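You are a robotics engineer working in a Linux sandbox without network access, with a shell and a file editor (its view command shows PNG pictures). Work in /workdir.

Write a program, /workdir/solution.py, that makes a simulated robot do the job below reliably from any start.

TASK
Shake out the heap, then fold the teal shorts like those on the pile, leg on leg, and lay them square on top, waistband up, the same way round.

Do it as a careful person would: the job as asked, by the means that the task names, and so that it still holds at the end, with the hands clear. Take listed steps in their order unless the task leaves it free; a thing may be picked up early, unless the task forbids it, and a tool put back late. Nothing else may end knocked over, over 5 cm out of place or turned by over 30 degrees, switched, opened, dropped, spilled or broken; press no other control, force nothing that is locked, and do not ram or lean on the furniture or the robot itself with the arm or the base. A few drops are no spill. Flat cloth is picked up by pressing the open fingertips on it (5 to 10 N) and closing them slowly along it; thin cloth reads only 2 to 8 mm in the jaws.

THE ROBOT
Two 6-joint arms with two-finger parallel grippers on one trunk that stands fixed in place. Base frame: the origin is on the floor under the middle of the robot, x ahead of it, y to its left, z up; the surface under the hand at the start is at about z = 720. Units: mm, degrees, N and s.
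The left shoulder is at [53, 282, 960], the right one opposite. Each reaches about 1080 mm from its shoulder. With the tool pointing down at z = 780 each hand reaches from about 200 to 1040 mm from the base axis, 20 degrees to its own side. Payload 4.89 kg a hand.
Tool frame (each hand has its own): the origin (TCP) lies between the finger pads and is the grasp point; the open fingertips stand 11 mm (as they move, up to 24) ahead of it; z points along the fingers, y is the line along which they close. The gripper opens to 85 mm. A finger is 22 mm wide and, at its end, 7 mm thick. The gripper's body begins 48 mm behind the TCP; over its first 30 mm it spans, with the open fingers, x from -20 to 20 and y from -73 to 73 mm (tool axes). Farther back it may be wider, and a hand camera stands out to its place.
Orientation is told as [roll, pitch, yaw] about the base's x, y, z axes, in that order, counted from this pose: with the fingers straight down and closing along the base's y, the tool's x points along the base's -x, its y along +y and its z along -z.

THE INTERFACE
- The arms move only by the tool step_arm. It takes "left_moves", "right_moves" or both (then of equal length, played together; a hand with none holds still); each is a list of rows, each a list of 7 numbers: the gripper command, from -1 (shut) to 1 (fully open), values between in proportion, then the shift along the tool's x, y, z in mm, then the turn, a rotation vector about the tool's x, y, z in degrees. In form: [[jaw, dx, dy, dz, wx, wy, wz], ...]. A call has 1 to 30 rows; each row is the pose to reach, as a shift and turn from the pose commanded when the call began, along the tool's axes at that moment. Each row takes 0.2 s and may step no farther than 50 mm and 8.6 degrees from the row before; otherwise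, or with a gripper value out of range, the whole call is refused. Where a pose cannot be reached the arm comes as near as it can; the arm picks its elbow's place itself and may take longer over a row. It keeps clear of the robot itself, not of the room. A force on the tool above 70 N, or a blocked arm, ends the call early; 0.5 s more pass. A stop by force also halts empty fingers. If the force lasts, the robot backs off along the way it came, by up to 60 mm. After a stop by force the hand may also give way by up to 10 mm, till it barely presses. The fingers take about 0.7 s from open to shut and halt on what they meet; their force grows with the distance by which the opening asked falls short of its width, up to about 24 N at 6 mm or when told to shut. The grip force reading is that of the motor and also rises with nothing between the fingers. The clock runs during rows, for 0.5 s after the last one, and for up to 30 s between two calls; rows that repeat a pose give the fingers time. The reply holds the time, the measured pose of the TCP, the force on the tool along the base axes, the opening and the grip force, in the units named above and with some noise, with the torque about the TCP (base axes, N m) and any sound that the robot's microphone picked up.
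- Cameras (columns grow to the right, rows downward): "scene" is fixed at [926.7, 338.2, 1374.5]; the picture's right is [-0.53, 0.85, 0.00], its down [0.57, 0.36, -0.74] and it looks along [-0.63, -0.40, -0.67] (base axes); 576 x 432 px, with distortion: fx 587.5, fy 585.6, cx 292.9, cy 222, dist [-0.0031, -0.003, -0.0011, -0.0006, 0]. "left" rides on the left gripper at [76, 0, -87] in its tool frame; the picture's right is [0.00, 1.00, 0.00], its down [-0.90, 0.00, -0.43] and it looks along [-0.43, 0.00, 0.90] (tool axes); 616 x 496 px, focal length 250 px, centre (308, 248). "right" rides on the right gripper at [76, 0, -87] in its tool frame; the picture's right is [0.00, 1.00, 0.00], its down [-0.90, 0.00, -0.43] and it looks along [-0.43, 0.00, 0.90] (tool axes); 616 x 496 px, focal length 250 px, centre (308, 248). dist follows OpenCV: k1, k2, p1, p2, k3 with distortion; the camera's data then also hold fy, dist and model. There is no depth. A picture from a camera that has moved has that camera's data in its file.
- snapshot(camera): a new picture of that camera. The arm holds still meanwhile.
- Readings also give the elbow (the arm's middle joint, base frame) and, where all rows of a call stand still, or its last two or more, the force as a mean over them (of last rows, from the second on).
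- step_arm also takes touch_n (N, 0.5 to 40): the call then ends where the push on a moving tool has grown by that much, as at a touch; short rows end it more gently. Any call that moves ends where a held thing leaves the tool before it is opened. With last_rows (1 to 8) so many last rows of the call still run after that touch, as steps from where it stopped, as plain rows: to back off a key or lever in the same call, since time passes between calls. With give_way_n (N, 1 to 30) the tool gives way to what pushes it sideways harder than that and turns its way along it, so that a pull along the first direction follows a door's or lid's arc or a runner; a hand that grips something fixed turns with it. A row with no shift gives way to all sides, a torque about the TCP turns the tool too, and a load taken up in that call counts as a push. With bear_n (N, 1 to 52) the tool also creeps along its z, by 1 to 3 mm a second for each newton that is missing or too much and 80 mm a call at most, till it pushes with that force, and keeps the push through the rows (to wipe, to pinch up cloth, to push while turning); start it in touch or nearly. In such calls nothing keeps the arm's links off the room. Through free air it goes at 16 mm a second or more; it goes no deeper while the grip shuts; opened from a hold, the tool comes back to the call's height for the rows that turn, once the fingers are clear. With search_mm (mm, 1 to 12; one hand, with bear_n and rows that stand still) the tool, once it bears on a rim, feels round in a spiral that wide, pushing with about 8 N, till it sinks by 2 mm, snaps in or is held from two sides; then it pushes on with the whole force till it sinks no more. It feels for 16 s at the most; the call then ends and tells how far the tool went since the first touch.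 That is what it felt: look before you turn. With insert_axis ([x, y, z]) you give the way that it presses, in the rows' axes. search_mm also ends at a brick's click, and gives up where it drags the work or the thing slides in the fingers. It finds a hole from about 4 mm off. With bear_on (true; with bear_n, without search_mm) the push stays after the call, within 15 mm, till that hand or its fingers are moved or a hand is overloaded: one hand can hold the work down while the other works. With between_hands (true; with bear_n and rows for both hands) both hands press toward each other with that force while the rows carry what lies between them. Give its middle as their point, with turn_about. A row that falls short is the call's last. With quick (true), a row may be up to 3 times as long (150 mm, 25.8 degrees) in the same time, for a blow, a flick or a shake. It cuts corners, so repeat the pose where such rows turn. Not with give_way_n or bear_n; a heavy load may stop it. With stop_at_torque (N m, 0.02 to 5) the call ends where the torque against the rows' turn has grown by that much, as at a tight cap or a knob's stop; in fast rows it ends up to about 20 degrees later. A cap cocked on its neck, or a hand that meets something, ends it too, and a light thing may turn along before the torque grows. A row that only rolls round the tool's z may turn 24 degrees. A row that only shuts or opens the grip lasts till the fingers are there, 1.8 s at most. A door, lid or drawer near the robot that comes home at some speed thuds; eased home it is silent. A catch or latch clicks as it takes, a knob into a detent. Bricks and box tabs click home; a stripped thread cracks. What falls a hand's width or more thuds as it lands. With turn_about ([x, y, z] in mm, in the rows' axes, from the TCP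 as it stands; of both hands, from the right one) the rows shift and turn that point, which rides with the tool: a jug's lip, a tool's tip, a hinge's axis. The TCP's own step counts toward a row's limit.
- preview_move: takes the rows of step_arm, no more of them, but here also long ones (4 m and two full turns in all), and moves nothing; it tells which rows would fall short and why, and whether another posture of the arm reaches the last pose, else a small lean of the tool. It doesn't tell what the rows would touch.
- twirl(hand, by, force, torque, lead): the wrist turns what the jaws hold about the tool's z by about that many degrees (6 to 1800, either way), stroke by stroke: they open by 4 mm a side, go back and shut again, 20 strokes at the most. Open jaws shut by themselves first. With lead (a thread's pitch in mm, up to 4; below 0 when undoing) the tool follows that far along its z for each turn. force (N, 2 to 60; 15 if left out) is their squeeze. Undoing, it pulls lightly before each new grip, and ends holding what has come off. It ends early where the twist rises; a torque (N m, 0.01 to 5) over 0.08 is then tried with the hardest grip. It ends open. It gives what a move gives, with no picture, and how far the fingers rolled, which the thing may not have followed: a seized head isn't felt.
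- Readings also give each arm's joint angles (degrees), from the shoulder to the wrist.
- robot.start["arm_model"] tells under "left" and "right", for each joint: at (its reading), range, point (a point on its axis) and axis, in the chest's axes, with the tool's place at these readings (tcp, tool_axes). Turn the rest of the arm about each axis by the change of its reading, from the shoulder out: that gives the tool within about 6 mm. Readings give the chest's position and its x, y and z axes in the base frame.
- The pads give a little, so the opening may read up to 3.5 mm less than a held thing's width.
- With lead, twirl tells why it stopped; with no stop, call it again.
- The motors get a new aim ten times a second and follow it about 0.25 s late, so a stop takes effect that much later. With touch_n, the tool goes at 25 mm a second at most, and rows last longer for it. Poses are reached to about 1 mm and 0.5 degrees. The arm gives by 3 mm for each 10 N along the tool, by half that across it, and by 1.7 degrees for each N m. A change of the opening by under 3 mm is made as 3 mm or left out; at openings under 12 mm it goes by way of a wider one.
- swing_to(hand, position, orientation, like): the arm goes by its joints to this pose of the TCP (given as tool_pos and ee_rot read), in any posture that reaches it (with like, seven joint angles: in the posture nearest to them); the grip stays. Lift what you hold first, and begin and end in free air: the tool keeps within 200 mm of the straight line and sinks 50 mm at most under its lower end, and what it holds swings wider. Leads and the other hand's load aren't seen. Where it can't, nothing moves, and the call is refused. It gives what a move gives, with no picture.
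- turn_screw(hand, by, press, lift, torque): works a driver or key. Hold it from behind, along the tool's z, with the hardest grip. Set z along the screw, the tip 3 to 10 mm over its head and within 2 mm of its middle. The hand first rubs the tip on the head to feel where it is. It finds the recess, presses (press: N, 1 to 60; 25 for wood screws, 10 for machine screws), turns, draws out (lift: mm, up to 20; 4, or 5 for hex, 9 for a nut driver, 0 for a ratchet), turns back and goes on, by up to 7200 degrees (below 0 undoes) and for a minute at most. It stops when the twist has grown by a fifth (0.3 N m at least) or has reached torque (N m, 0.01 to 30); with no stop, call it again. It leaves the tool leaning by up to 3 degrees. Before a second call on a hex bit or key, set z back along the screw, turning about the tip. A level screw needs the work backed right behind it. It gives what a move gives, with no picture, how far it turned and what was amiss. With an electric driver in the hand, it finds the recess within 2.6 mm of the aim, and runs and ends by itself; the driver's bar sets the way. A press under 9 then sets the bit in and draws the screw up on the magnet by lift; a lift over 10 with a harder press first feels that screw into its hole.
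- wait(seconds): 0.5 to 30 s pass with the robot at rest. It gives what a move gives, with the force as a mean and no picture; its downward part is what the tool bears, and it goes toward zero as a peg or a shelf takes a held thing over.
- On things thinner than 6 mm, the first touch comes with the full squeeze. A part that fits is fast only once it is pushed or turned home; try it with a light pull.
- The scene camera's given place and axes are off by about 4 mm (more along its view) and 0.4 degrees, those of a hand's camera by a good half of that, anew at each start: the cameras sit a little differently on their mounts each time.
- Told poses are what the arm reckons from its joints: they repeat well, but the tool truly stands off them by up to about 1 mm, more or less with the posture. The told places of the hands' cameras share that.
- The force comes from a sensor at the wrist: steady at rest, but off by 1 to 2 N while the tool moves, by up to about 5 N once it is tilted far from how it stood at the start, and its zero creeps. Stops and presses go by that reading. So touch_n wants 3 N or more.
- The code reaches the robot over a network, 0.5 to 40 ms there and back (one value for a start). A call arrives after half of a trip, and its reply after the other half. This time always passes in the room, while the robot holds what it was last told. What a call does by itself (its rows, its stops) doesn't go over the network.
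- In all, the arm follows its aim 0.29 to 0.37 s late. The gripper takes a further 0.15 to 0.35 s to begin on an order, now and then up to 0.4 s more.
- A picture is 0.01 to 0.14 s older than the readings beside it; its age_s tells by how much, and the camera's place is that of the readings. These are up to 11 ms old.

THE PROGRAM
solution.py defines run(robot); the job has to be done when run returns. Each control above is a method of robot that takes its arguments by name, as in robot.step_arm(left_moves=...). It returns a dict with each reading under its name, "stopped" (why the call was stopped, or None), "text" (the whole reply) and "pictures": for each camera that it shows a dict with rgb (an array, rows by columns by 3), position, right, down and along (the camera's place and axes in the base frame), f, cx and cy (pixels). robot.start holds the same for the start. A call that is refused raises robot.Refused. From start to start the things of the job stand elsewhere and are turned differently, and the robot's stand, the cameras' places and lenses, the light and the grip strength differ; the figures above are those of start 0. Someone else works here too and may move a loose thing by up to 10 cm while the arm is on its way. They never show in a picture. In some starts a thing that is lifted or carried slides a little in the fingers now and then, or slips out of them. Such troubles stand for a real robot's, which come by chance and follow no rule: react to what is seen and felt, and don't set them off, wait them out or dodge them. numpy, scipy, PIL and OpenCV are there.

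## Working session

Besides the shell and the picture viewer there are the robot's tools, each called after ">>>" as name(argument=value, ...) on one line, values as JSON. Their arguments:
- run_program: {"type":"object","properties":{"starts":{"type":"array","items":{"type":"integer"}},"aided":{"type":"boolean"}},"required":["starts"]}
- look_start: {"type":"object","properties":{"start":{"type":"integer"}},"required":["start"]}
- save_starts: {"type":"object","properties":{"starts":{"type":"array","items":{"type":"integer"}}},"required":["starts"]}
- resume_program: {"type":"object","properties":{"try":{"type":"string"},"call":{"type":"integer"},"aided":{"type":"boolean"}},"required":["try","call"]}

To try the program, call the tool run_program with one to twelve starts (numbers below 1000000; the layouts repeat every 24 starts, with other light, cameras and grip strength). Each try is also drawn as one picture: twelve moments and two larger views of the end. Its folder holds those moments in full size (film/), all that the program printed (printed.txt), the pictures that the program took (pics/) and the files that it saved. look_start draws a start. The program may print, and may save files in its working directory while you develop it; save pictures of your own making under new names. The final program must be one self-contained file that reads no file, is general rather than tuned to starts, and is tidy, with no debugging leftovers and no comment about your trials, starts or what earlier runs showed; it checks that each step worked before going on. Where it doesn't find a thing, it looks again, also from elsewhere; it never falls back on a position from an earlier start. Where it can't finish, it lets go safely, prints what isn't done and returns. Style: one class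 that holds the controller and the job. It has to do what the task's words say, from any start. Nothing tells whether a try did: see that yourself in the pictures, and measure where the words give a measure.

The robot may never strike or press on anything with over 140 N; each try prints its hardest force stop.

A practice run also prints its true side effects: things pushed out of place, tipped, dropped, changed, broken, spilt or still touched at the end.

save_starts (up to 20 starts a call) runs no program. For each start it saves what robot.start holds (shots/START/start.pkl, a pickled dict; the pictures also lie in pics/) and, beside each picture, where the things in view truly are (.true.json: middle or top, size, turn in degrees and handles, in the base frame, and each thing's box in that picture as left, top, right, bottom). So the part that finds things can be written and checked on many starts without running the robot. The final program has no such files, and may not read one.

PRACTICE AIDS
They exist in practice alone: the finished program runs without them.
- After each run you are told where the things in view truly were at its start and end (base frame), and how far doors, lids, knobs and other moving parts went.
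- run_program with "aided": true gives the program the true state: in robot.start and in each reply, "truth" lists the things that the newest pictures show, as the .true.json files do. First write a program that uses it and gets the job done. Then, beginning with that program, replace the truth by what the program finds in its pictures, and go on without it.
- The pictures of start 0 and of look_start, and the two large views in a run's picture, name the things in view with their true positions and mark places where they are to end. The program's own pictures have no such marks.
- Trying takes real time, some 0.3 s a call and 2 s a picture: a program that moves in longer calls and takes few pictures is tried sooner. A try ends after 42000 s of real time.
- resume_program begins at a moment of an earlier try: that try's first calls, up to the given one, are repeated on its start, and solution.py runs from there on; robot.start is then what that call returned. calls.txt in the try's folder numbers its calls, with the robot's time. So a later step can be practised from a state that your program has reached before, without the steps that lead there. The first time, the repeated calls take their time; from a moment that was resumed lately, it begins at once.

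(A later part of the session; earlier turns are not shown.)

```bash
cd /workdir && cat dev/hook.py && cat dev/mock.py && cat dev/lg.sh && cat dev/om.py && cat dev/show.sh && cat dev/base.py | head -80
```

```text
# ---- development hook
import pickle, time, traceback
LOG = open('log.txt', 'w', buffering=1)
def _fmt(x):
    if isinstance(x, np.ndarray): return f'<{x.shape}>' if x.size > 8 else str(np.round(x).astype(int).tolist())
    if isinstance(x, dict): return '<pic>' if 'rgb' in x else '{' + ', '.join(f'{k}:{_fmt(v)}' for k, v in x.items()) + '}'
    if isinstance(x, (list, tuple)): return '(' + ', '.join(map(_fmt, x)) + ')'
    if isinstance(x, (float, np.floating)): return f'{x:.2f}' if abs(x) < 10 else f'{x:.0f}'
    return str(x)[:60]
def log(*a): print(*[x if isinstance(x, str) else _fmt(x) for x in a], file=LOG)
class Spy:
    def __init__(s, r): s._r = r; s.n = 0; s.t = r.start['t']; s.stack = ['']; s.calls = 0
    def __getattr__(s, k): return getattr(s._r, k)
    def step_arm(s, **k):
        r = s._r.step_arm(**k); s.t = r['t']; s.calls += 1
        why = [l[:230] for l in r['text'].split('\n') if 'out of reach' in l]
        if why or r['stopped']: log('  !!', s.stack[-1], str(r['stopped']), *why)
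        if 'bear_n' in k: log('  bear', *[f"{h[0]} {_fmt(np.array(r[h+'_tool_pos']))} F{_fmt(np.array(r[h+'_ft_force']))} w{r[h+'_width']}" for h in HANDS if h + '_moves' in k])
        return r
    def preview_move(s, **k):
        r = s._r.preview_move(**k)
        if 'fall short' in r['text']: log('  preview', s.stack[-1], r['text'][:200].replace('\n', '|'))
        return r
    def snapshot(s, camera):
        r = s._r.snapshot(camera=camera); s.n += 1
        tag = [x for x in s.stack if x != 'look'][-1]
        pickle.dump(dict(r['pictures'][camera], truth=r.get('truth')), open(f'snap_{s.n:02d}_{tag}_{camera}.pkl', 'wb'))
        T = [x for x in r.get('truth') or [] if x['name'].startswith('teal')]
        log(f'  snap {s.n} t={s.t:.1f}', *(['truth', str(np.array(T[0]['own_corners']).astype(int).tolist()), str(T[0]['lies_open']), str(T[0]['top_z'])] if T else []))
        return r
QUIET = {'adopt_measured_pose', 'rows', 'play', 'waypoints', 'move', 'can', 'first_possible', 'set_gap', 'lifted_axes', 'rest', 'look', 'viewpoint', 'cloth', 'pile_centre', 'hanging_point', 'from_side', 'side_views', 'upright_grip', 'grip_at', 'release', 'fit_pile', 'holds', 'work'}
def _wrap(job, spy, name):
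    f = getattr(job, name)
    def g(*a, **k):
        spy.stack.append(name); t0 = spy.t
        try:
            r = f(*a, **k); log(f'{t0:.1f}-{spy.t:.1f}', name, '' if name in ('find_pile', 'measure_table') else a, '->', r, *(['w', [job.reading[h + '_width'] for h in HANDS]] if name in ('shake', 'catch_lowest_corner', 'pick_up') else []))
            if name in ('survey', 'find_pile'): log('  STATE', repr(dict(near=job.near and float(job.near), far=job.far and float(job.far), left_edge=job.left_edge and float(job.left_edge), pile=job.pile and (job.pile[0].round(1).tolist(), job.pile[1]), bench=None if job.bench is None else job.bench.round(1).tolist())))
            return r
        except Exception as e: log(f'{t0:.1f}-{spy.t:.1f}', name, 'RAISED', str(e)[:200]); raise
        finally: spy.stack.pop()
    setattr(job, name, g)
def dev_job(job): job.work()
def run(robot):
    spy = Spy(robot); job = ShortsFolder(spy)
    for name in vars(ShortsFolder):
        if not name.startswith('_') and name not in QUIET: _wrap(job, spy, name)
    try: dev_job(job)
    except Exception as e: log(traceback.format_exc()); print('EXC', str(e)[:100])
"""dry run of solution.py: kinematics and crude pictures only"""
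import sys,re,pickle,os,numpy as np,cv2
from scipy.spatial.transform import Rotation as Rot
os.makedirs('/tmp/mock',exist_ok=True); os.chdir('/tmp/mock'); sys.path.insert(0,'/workdir'); sys.dont_write_bytecode=True
import solution as M
PILES=eval(re.search(r'PILES = (.*)',open('/workdir/dev/base.py').read()).group(1)); PILES[19]=[335,-306,-83]
TAB={0:(170,680),1:(364,582),2:(216,580),4:(116,535),5:(112,535),6:(268,585),7:(168,472),8:(116,530),9:(168,485),11:(168,513),12:(210,250),18:(300,930)}
rng=np.random.default_rng(0); TEX=cv2.GaussianBlur(rng.normal(0,1,(900,900)).astype(np.float32),(0,0),2.5)*0.9
class Refused(Exception): pass
class Robot:
    Refused=Refused
    def __init__(s,no):
        s.start=pickle.load(open(f'/workdir/shots/{no}/start.pkl','rb')); s.t=0; s.job=None
        px,py,yaw=PILES[no]; s.near,s.left=TAB.get(no,(px-230,py+940)); s.pile=(np.array([px,py])-M.place([(134,152)],0,yaw+90)[0],yaw+90)
        s.p={h:np.array(s.start[h+'_tool_pos'],float) for h in M.HANDS}; s.R={h:Rot.from_euler('xyz',s.start[h+'_ee_rot'],degrees=True).as_matrix()@M.tool(0) for h in M.HANDS}; s.j={h:1 for h in M.HANDS}
        s.state='heap'; s.heap=None; s.warn=[]; s.calls=0
    def stack(s):
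        f=sys._getframe(); out=[]
        while f:
            out.append(f.f_code.co_name)
            if isinstance(f.f_locals.get('self'),M.ShortsFolder): s.job=f.f_locals['self']
            if f.f_code.co_name=='survey' and 'heap' in f.f_locals: s.heap=f.f_locals['heap']
            f=f.f_back
        return out
    def poses(s,h,rows): return [(s.p[h]+s.R[h]@r[1:4],s.R[h]@Rot.from_rotvec(r[4:],degrees=True).as_matrix(),r[0]) for r in rows]
    def bad(s,h,p,R):
        o,u=M.span(h,p,R[:,:]); return np.hypot(o,u)>812 or (o<148 and u<250)
    def preview_move(s,**k):
        return {'text':'would fall short' if any(s.bad(h,p,R) for h in M.HANDS if h+'_moves' in k for p,R,_ in s.poses(h,k[h+'_moves'])) else 'ok'}
    def step_arm(s,**k):
        st=s.stack(); n={len(k[h+'_moves']) for h in M.HANDS if h+'_moves' in k}; assert len(n)==1 and max(n)<=30; s.t+=0.2*max(n)+0.5; q=3 if k.get('quick') else 1; s.calls+=1
        where=[x for x in st[1:] if x not in ('play','move','look','step_arm','g','<genexpr>','<listcomp>')][:2]
        for h in M.HANDS:
            for p,R,j in s.poses(h,k.get(h+'_moves',[])):
                assert -1<=j<=1 and np.linalg.norm(p-s.p[h])<=50*q and np.degrees(Rot.from_matrix(s.R[h].T@R).magnitude())<=8.6*q,(h,p,s.p[h])
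                s.p[h],s.R[h],s.j[h]=p,R,j
                w=None
                if s.bad(h,p,R): w='reach'
                if (p+R@[76,0,-87])[2]<760 or (p+24*R[:,2])[2]<715: w='low'
                if w and not any(x[:3]==(w,h,where) for x in s.warn): s.warn.append((w,h,where,p.round().tolist(),np.round(M.span(h,p,R)).tolist()))
        for name,state in (('lay_by_hems','flat'),('lay_by_waist','flat'),('fold_leg_on_leg','half'),('lay_on_pile','done')):
            if name in st: s.state=state
        if 'shake_and_trail' in st and 'shake' in st: s.L=360 if s.state!='trail' else 590; s.state='trail'
        r={'t':s.t,'stopped':None,'text':''}
        for h in M.HANDS:
            r[h+'_tool_pos']=s.p[h].tolist(); r[h+'_ee_rot']=Rot.from_matrix(s.R[h]@M.tool(0)).as_euler('xyz',degrees=True).tolist(); r[h+'_width']=max((s.j[h]+1)*42.5,2.5+(5 if 'lay_on_pile' in st else 0)); r[h+'_ft_force']=[0,0,0]
        return r
    def snapshot(s,camera):
        st=s.stack(); R=s.R[camera]; p=dict(position=s.p[camera]+R@[76,0,-87],right=R@[0,1,0],down=R@[-.902,0,-.431],along=R@[-.431,0,.902],f=250.,cx=308.,cy=248.,rgb=np.zeros((496,616,3)))
        v,u=np.indices((496,616)); d=p['along']+((u-308)/250)[...,None]*p['right']+((v-248)/250)[...,None]*p['down']
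        hit=lambda z:(p['position']+d*((z-p['position'][2])/np.minimum(d[...,2],-1e-3))[...,None])[...,:2]
        X=hit(720); on=(X[...,0]>s.near)&(X[...,0]<s.near+800)&(X[...,1]<s.left)&(X[...,1]>s.left-1200); X=np.where(on[...,None],X,hit(0))
        t=cv2.remap(TEX,(X[...,0]/4%899).astype(np.float32),(X[...,1]/4%899).astype(np.float32),1); im=np.clip((1+t)[...,None]*np.array([180,130,85.])*np.where(on,1,.8)[...,None],0,255).astype(np.uint8)
        def poly(Q,z,c):
            a,b,_=M.project(p,np.c_[Q,np.full(len(Q),z)]); cv2.fillPoly(im,[np.round(np.c_[a,b]*8).astype(np.int32)],c,shift=3)
        if np.all((np.c_[M.place(M.FOLDED,*s.pile),np.full(9,751)]-p['position'])@p['along']>20): poly(M.place(M.FOLDED,*s.pile),751,(190,190,195))
        T=(90,150,150); b=s.job.bench
        if s.state=='heap': poly(s.heap+np.array([M.direction(a)*115 for a in range(0,360,20)]),760,T)
        if s.state=='flat': poly(M.place(np.vstack([M.HALF,M.HALF[::-1]*[1,-1]]),b,180),726,T)
        if s.state=='half' and not (s.j['left']<0 and s.j['right']<0): poly(M.place(M.HALF*[1,-1],b,180),730,T)
        if s.state=='done' and s.j['left']>-1: poly(M.place(M.FOLDED,*s.pile),770,T)
        if s.state=='trail':
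            h=M.OTHER[camera]; poly(s.p[h][:2]+np.array([(0,0),(120,s.L-110),(10,s.L),(-120,s.L-110)])*[1,-M.SIDE[h]],730,T)
        p['rgb']=im; return {'pictures':{camera:p}}
for no in map(int,sys.argv[1:]) if sys.argv[1:] else range(24):
    r=Robot(no); M.run(r); print(no,r.state,int(r.t),r.calls,r.job.bench.round(),*r.warn)
#!/bin/bash
# lg.sh run-prefix [regex]
for d in /workdir/runs/$1*; do echo "== $(basename $d)"; grep -E "${2:-RAISED|!!|preview|bear|catch_|find_waist|pick_up|survey|shake }" $d/log.txt | grep -v "^    \|File \|shake_out RAISED" | sed -E 's/\(<[^>]*>\)//; s/catch_lowest_corner/catch/; s/ -> None//' | cut -c1-${W:-170}; done
import sys,glob; sys.path.insert(0,'/workdir/dev')
from viz import *
# om.py cols res files...  ortho montage centred on the camera
cols=int(sys.argv[1]); res=float(sys.argv[2]); ims=[]
for f in sys.argv[3:]:
    p=load(f); c=p['position'][:2]
    T=[t for t in (p.get('truth') or []) if t['name'].startswith('teal')]
    if T: c=np.array(T[0]['centre'][:2])
    xr=(c[0]-380,c[0]+380); yr=(c[1]-400,c[1]+400)
    im=ortho(p,xr,yr,724,res,100)[:int(760/res),:int(800/res)].copy()
    for t in T:
        for n,q in zip(['O1','O2','W1','W2'],t['own_corners']):
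            u=(int((yr[1]-q[1])/res),int((xr[1]-q[0])/res)); cv2.circle(im,u,3,(255,0,255),1); cv2.putText(im,n,(u[0]+4,u[1]),0,0.4,(255,0,255),1)
    cv2.putText(im,f.split('/')[-2][-7:]+' '+f.split('/')[-1][5:-4],(30,28),0,0.5,(255,255,255),1); ims.append(im)
while len(ims)%cols: ims.append(np.zeros_like(ims[0]))
cv2.imwrite('/workdir/pics/m.png',np.vstack([np.hstack(ims[i:i+cols]) for i in range(0,len(ims),cols)]))
#!/bin/bash
# show.sh 'ortho glob' res  'raw glob' : newest run
cd /workdir; d=${D:-$(ls -d runs/* | tail -1)}; echo $d; grep -v truth $d/log.txt | tail -${N:-14}; grep truth $d/log.txt | tail -${NT:-2}; tail -1 $d/calls.txt
python3 - "$d" "$@" <<'P'
import sys,glob,os,subprocess; sys.path.insert(0,'dev')
from viz import *
d=sys.argv[1]; fs=sorted(sum([glob.glob(f'{d}/snap_*{k}*') for k in sys.argv[2].split(',')],[]))
subprocess.run(['python3','dev/om.py',str(len(fs)),sys.argv[3]]+fs); a=cv2.imread('pics/m.png')
if len(sys.argv)>4:
    fs=sorted(sum([glob.glob(f'{d}/snap_*{k}*') for k in sys.argv[4].split(',')],[])); h=a.shape[0]//2; ims=[]
    for f in fs:
        im=load(f)['rgb'][:,:,::-1]; im=cv2.resize(im,(int(h*1.24),h),interpolation=cv2.INTER_AREA); cv2.putText(im,os.path.basename(f)[5:-4],(3,14),0,.45,(0,255,255),1); ims.append(im)
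    if len(ims)%2: ims.append(ims[0]*0)
    k=len(ims)//2; a=np.hstack([a[:2*h],np.vstack([np.hstack(ims[:k]),np.hstack(ims[k:])])])
cv2.imwrite('pics/m.png',a)
P
import numpy as np, cv2, pickle, time
from scipy.spatial.transform import Rotation as Rot

DOWN = np.diag([-1.0, 1.0, -1.0])
CAM = np.array([76, 0, -87.])
HANDS = ('left', 'right')
def rot(roll=0., pitch=0., yaw=0.):
    return Rot.from_euler('xyz', [roll, pitch, yaw], degrees=True).as_matrix() @ DOWN
def v3(xy, z): return np.array([xy[0], xy[1], z], float)
def unit(v): return np.asarray(v, float) / np.linalg.norm(v)
def heading(v): return np.degrees(np.arctan2(v[1], v[0]))
def wrap(a, m=360.): return (a + m / 2) % m - m / 2
def jawval(mm): return mm / 42.5 - 1

class Trouble(Exception): pass
LOG=open('log.txt','w',buffering=1)
def log(*a): print(*a,file=LOG)

class Base:
    def __init__(s, robot):
        s.r = robot; s.last = robot.start; s.z = 720.
        s.pos = {}; s.R = {}; s.jaw = {}; s.yaw = {}
        s.axis = {'left': np.array([60., 420.]), 'right': np.array([60., -420.])}
        for h in HANDS:
            s.sync(h); s.jaw[h] = 1.0 if s.last[h + '_width'] > 20 else -1.0; s.yaw[h] = s.last[h + '_ee_rot'][2]
        s.n = 0; s.t0 = time.time()
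    def sync(s, h):
        s.pos[h] = np.array(s.last[h + '_tool_pos'], float); s.R[h] = rot(*s.last[h + '_ee_rot'])
    def stretch(s, h, p, z):
        w = p - 242 * z; d = w[:2] - s.axis[h]; r = max(np.hypot(*d), 134.)
        phi = np.arctan2(d[1], d[0]) + np.arcsin(133.3 / r) * (1 if h == 'left' else -1)
        f = np.array([np.cos(phi), np.sin(phi), 0]); a = unit(np.cross(z, [-f[1], f[0], 0]))
        return np.hypot(np.sqrt(r * r - 133.3 ** 2) - 100 * a @ f, w[2] - 100 * a[2] - 960), np.degrees(phi)
    def pose(s, h, p, yaw, lim=790.):
        d = unit(p[:2] - s.axis[h]); ax = np.array([d[1], -d[0], 0]); R0 = rot(0, 0, yaw)
        for t in np.arange(0, 91, 1.):
            R = Rot.from_rotvec(ax * t, degrees=True).as_matrix() @ R0
            if s.stretch(h, p, R[:, 2])[0] < lim: return R
        log('unreachable', h, p); return R
    def play(s, tracks, **kw):
        n = max(len(t) for t in tracks.values())
        tracks = {h: t + [t[-1]] * (n - len(t)) for h, t in tracks.items()}
        for i in range(0, n, 30):
            a = {}; bad = False
            for h, t in tracks.items():
                a[h + '_moves'] = [[float(j), *map(float, s.R[h].T @ (p - s.pos[h])), *map(float, Rot.from_matrix(s.R[h].T @ R).as_rotvec(degrees=True))] for p, R, j in t[i:i + 30]]
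            s.last = s.r.step_arm(**a, **kw)
            for h, t in tracks.items():
                s.pos[h], s.R[h], s.jaw[h] = t[i:i + 30][-1]
                err = np.linalg.norm(s.pos[h] - s.last[h + '_tool_pos'])
                if s.last['stopped'] or 'bear_n' in kw or err > 20:
                    if err > 25 and not kw: bad = True
                    s.sync(h)
            why = [l for l in s.last['text'].split('\n') if 'out of reach' in l]
            if why and not kw: bad = True
            if s.last['stopped'] and 'touch_n' not in kw or bad: raise Trouble(str(s.last['stopped']) + str(why))
        return s.last
    def go(s, step=47., turn=8., hold=0, **kw):
        """hand=[(p, yaw or R or None, jaw or None), ...]; waypoints are passed together"""
        goals = {h: kw.pop(h) for h in HANDS if h in kw}
        goals = {h: (g if isinstance(g, list) else [g]) for h, g in goals.items()}
        m = max(len(g) for g in goals.values()); cur = {h: (s.pos[h], s.R[h], s.jaw[h]) for h in goals}
        tr = {h: [] for h in goals}
        for i in range(m):
            G = {}; n = 1
            for h, g in goals.items():
                w = g[min(i, len(g) - 1)]; w = tuple(w) + (None,) * (3 - len(w)); p = np.array(w[0], float)
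                if isinstance(w[1], np.ndarray) and w[1].ndim == 2: R = w[1]
                else:
                    if w[1] is not None: s.yaw[h] = w[1]
                    R = s.pose(h, p, s.yaw[h])
                j = cur[h][2] if w[2] is None else w[2]
                rv = Rot.from_matrix(cur[h][1].T @ R).as_rotvec(degrees=True); G[h] = (p, R, j, rv)
                n = max(n, int(np.ceil(np.linalg.norm(p - cur[h][0]) / step)), int(np.ceil(np.linalg.norm(rv) / turn)))
            for h, (p, R, j, rv) in G.items():
                p0, R0, _ = cur[h]
                tr[h] += [(p0 + (p - p0) * k / n, R0 @ Rot.from_rotvec(rv * k / n, degrees=True).as_matrix(), j) for k in range(1, n + 1)]
                cur[h] = (p, R, j)
        return s.play({h: t + [t[-1]] * hold for h, t in tr.items()}, **kw)
    def snap(s, c, name=None):
```

>>> run_program(starts=[1,2,4,6,7,9], aided=true)

```text
start 1: the program ran to its end; ended at 79 s after 34 calls; force stops 0; side effects: none; picture: runs/017_start1/film.png
truly, at the start (base frame, mm): teal shorts middle [766.0, -14.0, 752.0], its own corners (two of the hem, then the upper outer ends) [[776.0, 34.0, 721.0], [665.0, 25.0, 721.0], [648.0, -89.0, 725.0], [786.0, -112.0, 723.0]], the middle of its top edge [687.0, -39.0, 721.0], 18% lying open; folded grey shorts middle [599.0, -413.0, 744.0], turned -98.0 degrees; folded blue shorts middle [588.0, -410.0, 728.0], turned -99.0 degrees
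truly, at the end (base frame, mm): teal shorts middle [452.0, 106.0, 731.0], its own corners (two of the hem, then the upper outer ends) [[482.0, -25.0, 733.0], [423.0, -198.0, 729.0], [444.0, 120.0, 721.0], [412.0, 408.0, 728.0]], the middle of its top edge [342.0, 239.0, 721.0], 40% lying open; folded grey shorts middle [599.0, -413.0, 744.0], turned -98.0 degrees; folded blue shorts middle [588.0, -410.0, 728.0], turned -99.0 degrees
EXC no waist

start 2: the program ran to its end; ended at 117 s after 46 calls; force stops 0; side effects: none; picture: runs/017_start2/film.png
truly, at the start (base frame, mm): teal shorts middle [632.0, 52.0, 752.0], its own corners (two of the hem, then the upper outer ends) [[652.0, 97.0, 721.0], [541.0, 110.0, 721.0], [502.0, 1.0, 725.0], [633.0, -48.0, 723.0]], the middle of its top edge [550.0, 43.0, 721.0], 18% lying open; folded grey shorts middle [473.0, -381.0, 744.0], turned -81.0 degrees; folded blue shorts middle [464.0, -381.0, 728.0], turned -82.0 degrees
truly, at the end (base frame, mm): teal shorts middle [581.0, 140.0, 724.0], its own corners (two of the hem, then the upper outer ends) [[347.0, 428.0, 729.0], [352.0, -156.0, 734.0], [817.0, -38.0, 730.0], [812.0, 318.0, 733.0]], the middle of its top edge [811.0, 138.0, 722.0], 92% lying open; folded grey shorts middle [473.0, -381.0, 744.0], turned -81.0 degrees; folded blue shorts middle [464.0, -381.0, 728.0], turned -82.0 degrees

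start 4: the program ran to its end; ended at 81 s after 34 calls; force stops 0; side effects: none; picture: runs/017_start4/film.png
truly, at the start (base frame, mm): teal shorts middle [577.0, 4.0, 752.0], its own corners (two of the hem, then the upper outer ends) [[582.0, 53.0, 721.0], [473.0, 32.0, 721.0], [469.0, -84.0, 725.0], [608.0, -91.0, 723.0]], the middle of its top edge [502.0, -30.0, 721.0], 18% lying open; folded grey shorts middle [309.0, -432.0, 744.0], turned -89.0 degrees; folded blue shorts middle [298.0, -438.0, 728.0], turned -90.0 degrees
truly, at the end (base frame, mm): teal shorts middle [482.0, 34.0, 728.0], its own corners (two of the hem, then the upper outer ends) [[355.0, 393.0, 732.0], [792.0, -66.0, 736.0], [354.0, -241.0, 744.0], [578.0, 18.0, 722.0]], the middle of its top edge [453.0, -134.0, 721.0], 63% lying open; folded grey shorts middle [309.0, -432.0, 744.0], turned -89.0 degrees; folded blue shorts middle [298.0, -438.0, 728.0], turned -90.0 degrees
EXC no waist

start 6: the program ran to its end; ended at 85 s after 34 calls; force stops 0; side effects: none; picture: runs/017_start6/film.png
truly, at the start (base frame, mm): teal shorts middle [668.0, 41.0, 752.0], its own corners (two of the hem, then the upper outer ends) [[695.0, 82.0, 721.0], [588.0, 115.0, 721.0], [531.0, 14.0, 725.0], [651.0, -58.0, 723.0]], the middle of its top edge [585.0, 46.0, 721.0], 18% lying open; folded grey shorts middle [501.0, -356.0, 744.0], turned -79.0 degrees; folded blue shorts middle [493.0, -355.0, 728.0], turned -80.0 degrees
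truly, at the end (base frame, mm): teal shorts middle [430.0, 208.0, 728.0], its own corners (two of the hem, then the upper outer ends) [[699.0, 303.0, 734.0], [296.0, -146.0, 730.0], [565.0, 232.0, 764.0], [329.0, 479.0, 722.0]], the middle of its top edge [473.0, 355.0, 725.0], 56% lying open; folded grey shorts middle [501.0, -356.0, 744.0], turned -79.0 degrees; folded blue shorts middle [493.0, -355.0, 728.0], turned -80.0 degrees
EXC no waist

start 7: the program ran to its end; ended at 84 s after 36 calls; force stops 0; side effects: none; picture: runs/017_start7/film.png
truly, at the start (base frame, mm): teal shorts middle [567.0, -66.0, 752.0], its own corners (two of the hem, then the upper outer ends) [[585.0, -20.0, 721.0], [474.0, -10.0, 721.0], [438.0, -120.0, 725.0], [570.0, -166.0, 723.0]], the middle of its top edge [485.0, -77.0, 721.0], 18% lying open; folded grey shorts middle [373.0, -434.0, 744.0], turned -88.0 degrees; folded blue shorts middle [363.0, -438.0, 728.0], turned -89.0 degrees
truly, at the end (base frame, mm): teal shorts middle [426.0, -4.0, 733.0], its own corners (two of the hem, then the upper outer ends) [[353.0, 368.0, 733.0], [355.0, -269.0, 731.0], [545.0, -227.0, 727.0], [436.0, -58.0, 732.0]], the middle of its top edge [388.0, -144.0, 734.0], 42% lying open; folded grey shorts middle [373.0, -434.0, 744.0], turned -88.0 degrees; folded blue shorts middle [363.0, -438.0, 728.0], turned -89.0 degrees
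EXC no waist

start 9: the program ran to its end; ended at 55 s after 24 calls; force stops 0; side effects: none; picture: runs/017_start9/film.png
truly, at the start (base frame, mm): teal shorts middle [534.0, -93.0, 752.0], its own corners (two of the hem, then the upper outer ends) [[554.0, -47.0, 721.0], [443.0, -34.0, 721.0], [404.0, -143.0, 725.0], [535.0, -192.0, 723.0]], the middle of its top edge [452.0, -102.0, 721.0], 18% lying open; folded grey shorts middle [417.0, -421.0, 744.0], turned -101.0 degrees; folded blue shorts middle [409.0, -416.0, 728.0], turned -102.0 degrees
truly, at the end (base frame, mm): teal shorts middle [594.0, -198.0, 731.0], its own corners (two of the hem, then the upper outer ends) [[751.0, -206.0, 721.0], [777.0, -171.0, 738.0], [313.0, -131.0, 723.0], [536.0, -162.0, 721.0]], the middle of its top edge [386.0, -226.0, 721.0], 38% lying open; folded grey shorts middle [417.0, -421.0, 744.0], turned -101.0 degrees; folded blue shorts middle [409.0, -416.0, 728.0], turned -102.0 degrees
EXC no waist
```

```bash
cd /workdir && W=200 dev/lg.sh 017 'RAISED|!!|bear|far_tip|find_waist|pick_up|snap (5|6|7|8|9|10) '; ls runs/017_start1
```

```text
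== 017_start1
  snap 5 t=8.4 truth [[776, 34, 721], [665, 25, 721], [648, -89, 725], [786, -112, 723]] 0.18 837.0
5.0-12.7 pick_up (left, [762, 5]) w (2.10, 85)
  snap 6 t=29.4 truth [[762, 206, 721], [651, 392, 731], [686, 198, 731], [885, 150, 728]] 0.23 894.0
26.4-29.4 far_tip (left) -> ([894, 151], -40)
  bear l [889, 156, 747] F[-1, 1, 8] w2.9
  snap 7 t=57.3 truth [[832, 97, 734], [870, -79, 722], [824, 209, 771], [756, 485, 882]] 0.4 894.0
54.4-57.3 far_tip (left) -> ([861, -90], -83)
  bear r [860, -81, 746] F[0, 3, 8] w2.9
  snap 8 t=78.7 truth [[482, -25, 733], [423, -198, 729], [444, 120, 721], [412, 408, 728]] 0.4 762.0
78.7-78.7 find_waist 
== 017_start2
  snap 5 t=8.5 truth [[652, 97, 721], [541, 110, 721], [502, 1, 725], [633, -48, 723]] 0.18 837.0
5.1-19.4 pick_up (left, [636, 29]) w (10, 85)
  snap 6 t=37.0 truth [[619, 314, 724], [605, 541, 772], [581, 471, 761], [623, 399, 728]] 0.17 927.0
34.4-37.0 far_tip (left) -> ([624, 307], -106)
  bear l [627, 314, 747] F[2, 1, 7] w2.5
  snap 7 t=68.0 truth [[672, 480, 896], [631, -158, 736], [767, -118, 722], [621, 173, 724]] 0.42 909.0
64.5-68.0 far_tip (left) -> ([624, -155], -84)
  bear r [624, -149, 746] F[1, 2, 7] w2.5
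  snap 8 t=90.8 truth [[320, 459, 730], [353, -175, 745], [745, -47, 728], [761, 308, 735]] 0.76 754.0
90.8-90.8 find_waist  -> ([752, 131], -3.04, {left:[762, 308], right:[743, -46]})
  bear l [741, 298, 747] F[0, -7, 7] w3.1 r [723, -34, 747] F[0, 4, 6] w4.5
  snap 9 t=116.9 truth [[347, 428, 729], [352, -156, 734], [817, -38, 730], [812, 318, 733]] 0.92 745.0
116.9-116.9 find_waist  -> ([815, 141], 0.41, {left:[814, 320], right:[817, -37]})
== 017_start4
  snap 5 t=8.3 truth [[582, 53, 721], [473, 32, 721], [469, -84, 725], [608, -91, 723]] 0.18 837.0
5.0-13.4 pick_up (left, [570, 6]) w (3.20, 85)
  snap 6 t=29.9 truth [[656, 95, 734], [639, 294, 758], [741, 210, 742], [695, 205, 721]] 0.25 908.0
26.9-29.9 far_tip (left) -> ([650, 99], -84)
  bear l [650, 107, 746] F[1, 1, 6] w3.2
  snap 7 t=58.6 truth [[681, 426, 894], [715, -181, 729], [761, -180, 729], [594, 46, 721]] 0.44 907.0
55.8-58.6 far_tip (left) -> ([759, -179], -73)
  bear r [757, -171, 747] F[1, 1, 7] w2.9
  snap 8 t=80.6 truth [[355, 393, 732], [792, -66, 736], [354, -241, 744], [578, 18, 722]] 0.63 753.0
80.6-80.6 find_waist 
== 017_start6
  snap 5 t=8.5 truth [[695, 82, 721], [588, 115, 721], [531, 14, 725], [651, -58, 723]] 0.18 837.0
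5.1-14.3 pick_up (left, [665, 29]) w (2.00, 85)
  snap 6 t=31.1 truth [[727, 192, 721], [696, 459, 724], [587, 173, 727], [755, 74, 730]] 0.33 890.0
28.4-31.1 far_tip (left) -> ([759, 71], -86)
  bear l [760, 79, 747] F[0, 3, 9] w3.6
  snap 7 t=62.8 truth [[705, 74, 743], [767, -94, 722], [526, 256, 721], [670, 485, 885]] 0.43 901.0
60.1-62.8 far_tip (left) -> ([757, -101], -91)
  bear r [757, -92, 746] F[2, 4, 8] w3.2
  snap 8 t=84.5 truth [[699, 303, 734], [296, -146, 730], [565, 232, 764], [329, 479, 722]] 0.56 764.0
84.5-84.5 find_waist 
== 017_start7
  snap 5 t=8.5 truth [[585, -20, 721], [474, -10, 721], [438, -120, 725], [570, -166, 723]] 0.18 837.0
5.0-18.1 pick_up (left, [565, -64]) w (9.60, 85)
  snap 6 t=35.0 truth [[596, 164, 722], [588, 432, 772], [582, 344, 773], [785, 240, 733]] 0.19 930.0
32.1-35.0 far_tip (left) -> ([588, 162], -132)
  bear l [594, 167, 747] F[0, 2, 7] w1.9
  snap 7 t=62.0 truth [[670, 372, 882], [633, -121, 721], [795, -158, 726], [720, -33, 761]] 0.34 895.0
59.4-62.0 far_tip (left) -> ([658, -200], -96)
  bear r [660, -192, 746] F[1, 2, 6] w2.8
  snap 8 t=83.6 truth [[353, 368, 733], [355, -269, 731], [545, -227, 727], [436, -58, 732]] 0.42 773.0
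83.6-83.6 find_waist 
== 017_start9
  snap 5 t=8.5 truth [[554, -47, 721], [443, -34, 721], [404, -143, 725], [535, -192, 723]] 0.18 837.0
5.1-16.2 pick_up (left, [540, -74]) w (1.20, 85)
  snap 6 t=32.1 truth [[554, -47, 721], [443, -34, 721], [404, -143, 725], [535, -192, 723]] 0.19 825.0
29.5-32.1 far_tip (left) -> ([474, -198], -130)
  bear r [478, -192, 750] F[0, 1, 7] w7.2
  snap 7 t=55.1 truth [[751, -206, 721], [777, -171, 738], [313, -131, 723], [536, -162, 721]] 0.38 757.0
55.1-55.1 find_waist 
calls.txt
film
film.png
log.txt
pics
printed.txt
snap_01_survey_left.pkl
snap_02_survey_right.pkl
snap_03_survey_left.pkl
snap_04_survey_right.pkl
snap_05_pick_up_left.pkl
snap_06_far_tip_right.pkl
snap_07_far_tip_right.pkl
snap_08_look_at_bench_left.pkl
solution.py
```

```bash
cd /workdir && python3 dev/om.py 5 2.4 $(for s in 1 2 4 6 7; do ls runs/017_start$s/snap_06*; done; for s in 1 2 4 6 7; do ls runs/017_start$s/snap_07*; done; for s in 1 2 4 6 7; do ls runs/017_start$s/snap_08*; done)
```

```text
(no output)
```

View /workdir/pics/m.png

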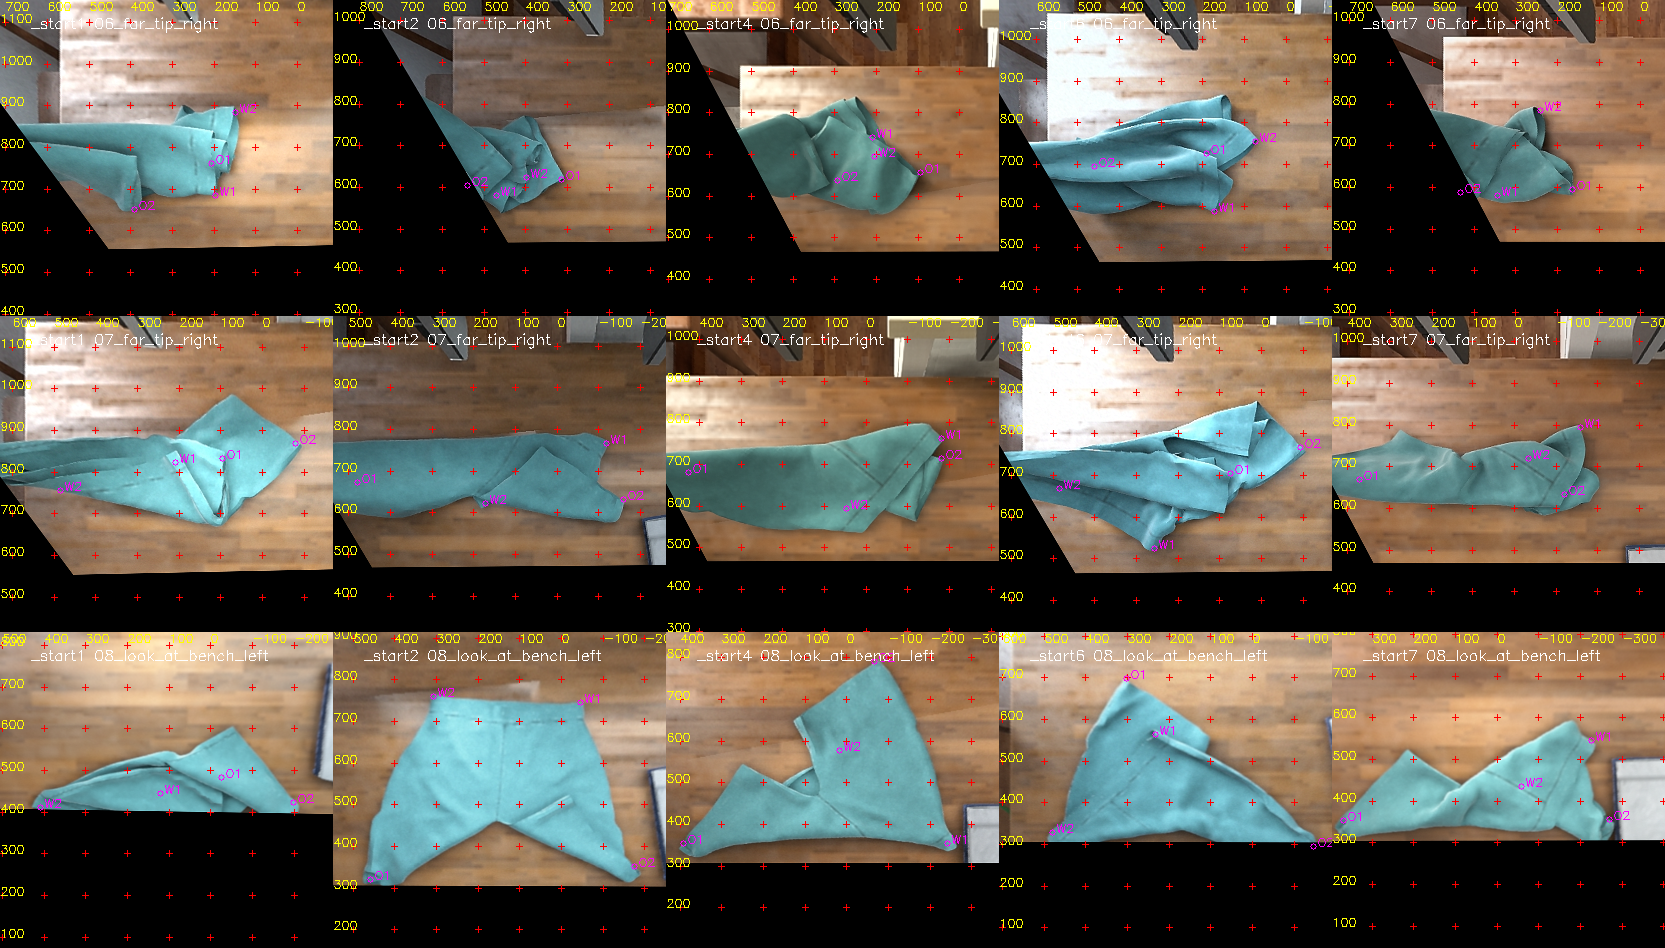

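View /workdir/runs/017_start7/film.png

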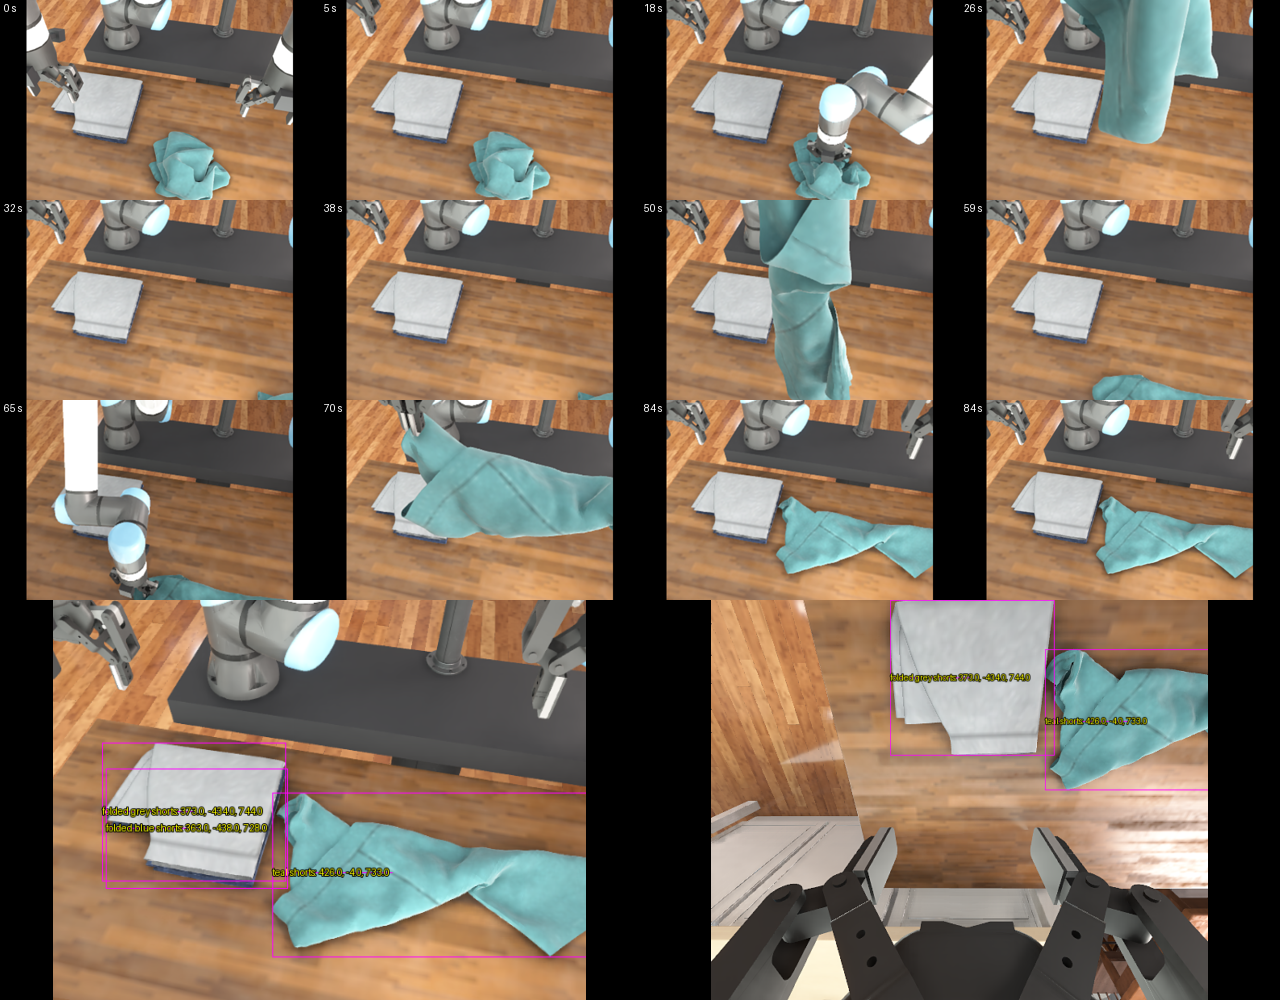

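```bash
cd /workdir && cat runs/017_start7/calls.txt | cut -c1-150 | head -40; grep -h STATE runs/017_start*/log.txt | grep -v "bench': None"; cat dev/mont.py
```

```text
1 3.3 s step_arm
2 3.3 s snapshot
3 3.4 s snapshot
4 5.0 s step_arm
5 5.0 s snapshot
6 5.1 s snapshot
7 8.5 s step_arm
8 8.5 s snapshot
9 10.6 s step_arm
10 13.7 s step_arm
11 15.2 s step_arm
12 18.1 s step_arm
13 22.4 s step_arm
14 26.0 s step_arm
15 32.1 s step_arm
16 35.0 s step_arm
17 35.0 s snapshot
18 37.7 s step_arm
19 39.4 s step_arm
20 40.6 s step_arm
21 42.9 s step_arm
22 45.0 s step_arm
23 49.7 s step_arm
24 53.3 s step_arm
25 59.4 s step_arm
26 62.0 s step_arm
27 62.0 s snapshot
28 64.6 s step_arm
29 66.7 s step_arm
30 70.0 s step_arm
31 72.3 s step_arm
32 77.2 s step_arm
33 78.9 s step_arm
34 80.3 s step_arm
35 83.6 s step_arm
36 83.6 s snapshot
  STATE {'near': 369.0, 'far': 1179.0, 'left_edge': 584.9602543720191, 'pile': ([488.6, -245.5], -9.0), 'bench': [904.0, 107.5]}
  STATE {'near': 225.0, 'far': 1003.0, 'left_edge': 580.6712643678161, 'pile': ([317.1, -247.8], 8.0), 'bench': [815.0, 145.2]}
  STATE {'near': 160.0, 'far': 895.0, 'left_edge': 526.3513513513514, 'pile': ([175.7, -280.6], 0.0), 'bench': [815.0, 75.4]}
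  STATE {'near': 265.0, 'far': 1071.0, 'left_edge': 585.193929173693, 'pile': ([343.9, -232.6], 10.0), 'bench': [815.0, 169.6]}
  STATE {'near': 160.0, 'far': 971.0, 'left_edge': 483.55254237288136, 'pile': ([238.8, -283.7], 1.0), 'bench': [815.0, 76.9]}
  STATE {'near': 160.0, 'far': 963.0, 'left_edge': 477.7225225225225, 'pile': ([312.2, -249.1], -11.0), 'bench': [815.0, 103.9]}
import sys, cv2, numpy as np, os
# usage: mont.py out cols scale files...
out=sys.argv[1]; cols=int(sys.argv[2]); sc=float(sys.argv[3]); fs=sys.argv[4:]
ims=[]
for f in fs:
    im=cv2.imread(f)
    if not ims: W,H=int(im.shape[1]*sc),int(im.shape[0]*sc)
    k=min(W/im.shape[1],H/im.shape[0])
    im=cv2.resize(im,None,fx=k,fy=k,interpolation=cv2.INTER_AREA if k<1 else cv2.INTER_CUBIC)[:H,:W]
    c=np.zeros((H,W,3),np.uint8); c[:im.shape[0],:im.shape[1]]=im
    t=os.path.basename(f)[:-4]
    if len(set(os.path.dirname(x) for x in fs))>1: t=f.split('/')[1]+' '+t
    cv2.putText(c,t,(3,14),0,0.45,(0,0,0),3); cv2.putText(c,t,(3,14),0,0.45,(0,255,255),1); ims.append(c)
while len(ims)%cols: ims.append(np.zeros_like(ims[0]))
cv2.imwrite(out,np.vstack([np.hstack(ims[i:i+cols]) for i in range(0,len(ims),cols)]))
```

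```bash
cd /workdir && cat dev/e8.py; echo ------; cat dev/e9.py; echo; grep -n "PILES" dev/base.py | cut -c1-700; grep -E "shake |holds" runs/017_start9/log.txt
```

```text
def arc(a, c, z0, lift, n=9):
    t = np.linspace(0, np.pi, n + 1)[1:]
    return [v3(a + (c - a) * (1 - np.cos(k)) / 2, z0 + lift * np.sin(k)) for k in t]
def job(robot):
    b = Base(robot)
    u = np.array([0.126, 0.992]); n = np.array([0.992, -0.126])
    A = {'right': np.array([325, -24.]), 'left': np.array([733, -102.])}
    B = {'right': np.array([360, 358.]), 'left': np.array([795, 412.])}
    b.pinch({k: (A[k] + 8 * u, -7.) for k in HANDS}, gap=55., n=1)
    b.snap('left', 'pinch'); b.snap('right', 'pinch')
    P = {k: arc(A[k] + 8 * u, B[k] - 22 * u, 762, 0.27 * np.linalg.norm(A[k] - B[k])) for k in HANDS}
    b.go(**{k: [(p,) for p in P[k][:5]] for k in HANDS}); b.snap('scene', 'mid'); b.snap('left', 'mid')
    b.go(**{k: [(p,) for p in P[k][5:]] for k in HANDS}); b.info('over'); b.snap('left', 'end'); b.snap('right', 'end')
    b.release(HANDS)
    b.go(right=(np.array([450, -300, 1100.]), 0.), left=(np.array([700, 450, 1100.]), 0.)); b.go(left=b.view('left', [560, 250], 500)); b.snap('left', 'flat'); b.info('end')
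------
def job(robot):
    b = Base(robot)
    A = {'right': np.array([574, 165.]), 'left': np.array([595, 373.])}
    b.go(left=(np.array([600, 420, 950.]), -96.), right=(np.array([560, 100, 950.]), 84.))
    b.pinch({'left': (A['left'], -96.), 'right': (A['right'], 84.)}, gap=70., n=1, force=8)
    b.snap('left', 'pinch'); b.snap('right', 'pinch')
    at = lambda dx, z: {k: (v3(A[k] + dx * np.array([0.995, -0.1]), z),) for k in HANDS}
    b.go(**at(0, 1050)); b.info('up'); b.snap('scene', 'hang'); b.snap('left', 'hang')
    path = [at(-190, 1030), at(-60, 900), at(60, 800), at(120, 765)]
    b.go(**{k: [w[k] for w in path] for k in HANDS}); b.info('laid'); b.snap('scene', 'laid')
    b.release(HANDS)
    b.go(right=(np.array([450, -300, 1100.]), 0.), left=(np.array([700, 450, 1100.]), 0.)); b.go(left=b.view('left', [560, 250], 450)); b.snap('left', 'flat'); b.snap('scene', 'flat'); b.info('end')

129:PILES = {0: [417.0, -249.0, -74.0], 1: [599.0, -413.0, -98.0], 2: [473.0, -381.0, -81.0], 3: [409.0, -184.0, -85.0], 4: [309.0, -432.0, -89.0], 5: [339.0, -402.0, -93.0], 6: [501.0, -356.0, -79.0], 7: [373.0, -434.0, -88.0], 8: [366.0, -404.0, -91.0], 9: [417.0, -421.0, -101.0], 10: [366.0, -259.0, -76.0], 11: [393.0, -359.0, -90.0], 12: [463.0, -694.0, -75.0], 13: [468.0, -489.0, -100.0], 14: [447.0, -318.0, -86.0], 15: [447.0, -411.0, -99.0], 16: [439.0, -367.0, -85.0], 17: [484.0, -373.0, -89.0], 18: [554.0, -70.0, -92.0], 20: [338.0, -301.0, -96.0], 21: [470.0, -293.0, -75.0], 22: [660.0, -373.0, -87.0], 23: [366.0, -304.0, -93.0], 19: [300, -270, -85]}
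20.2-23.7 shake ((left), 4) -> None w (0.00, 85)
41.5-44.1 shake ((left, right)) -> None w (0.00, 4.80)
```

```bash
cd /workdir && python3 dev/om.py 2 1.3 runs/017_start2/snap_08* runs/017_start2/snap_09*; cat runs/017_start2/calls.txt | tail -14; ls runs
```

```text
33 86.1 s step_arm
34 87.4 s step_arm
35 90.8 s step_arm
36 90.8 s snapshot
37 94.3 s step_arm
38 97.7 s step_arm
39 101.4 s step_arm
40 104.3 s step_arm
41 106.5 s step_arm
42 110.8 s step_arm
43 112.4 s step_arm
44 113.7 s step_arm
45 116.9 s step_arm
46 116.9 s snapshot
002_start1
004_start0
005_start0
006_start0
006_start5
007_start0
007_start10
007_start20
007_start23
007_start5
007_start8
008_start0
009_start0
009_start1
009_start10
009_start11
009_start2
009_start3
009_start4
009_start5
009_start6
009_start7
009_start8
009_start9
010_start11
011_start11
012_start11
013_start11
014_start24
014_start25
014_start26
014_start27
014_start28
014_start29
014_start30
014_start31
014_start32
014_start33
014_start34
014_start35
015_start36
015_start42
015_start43
015_start46
016_start36
016_start37
016_start42
016_start43
016_start45
016_start46
017_start1
017_start2
017_start4
017_start6
017_start7
017_start9
```

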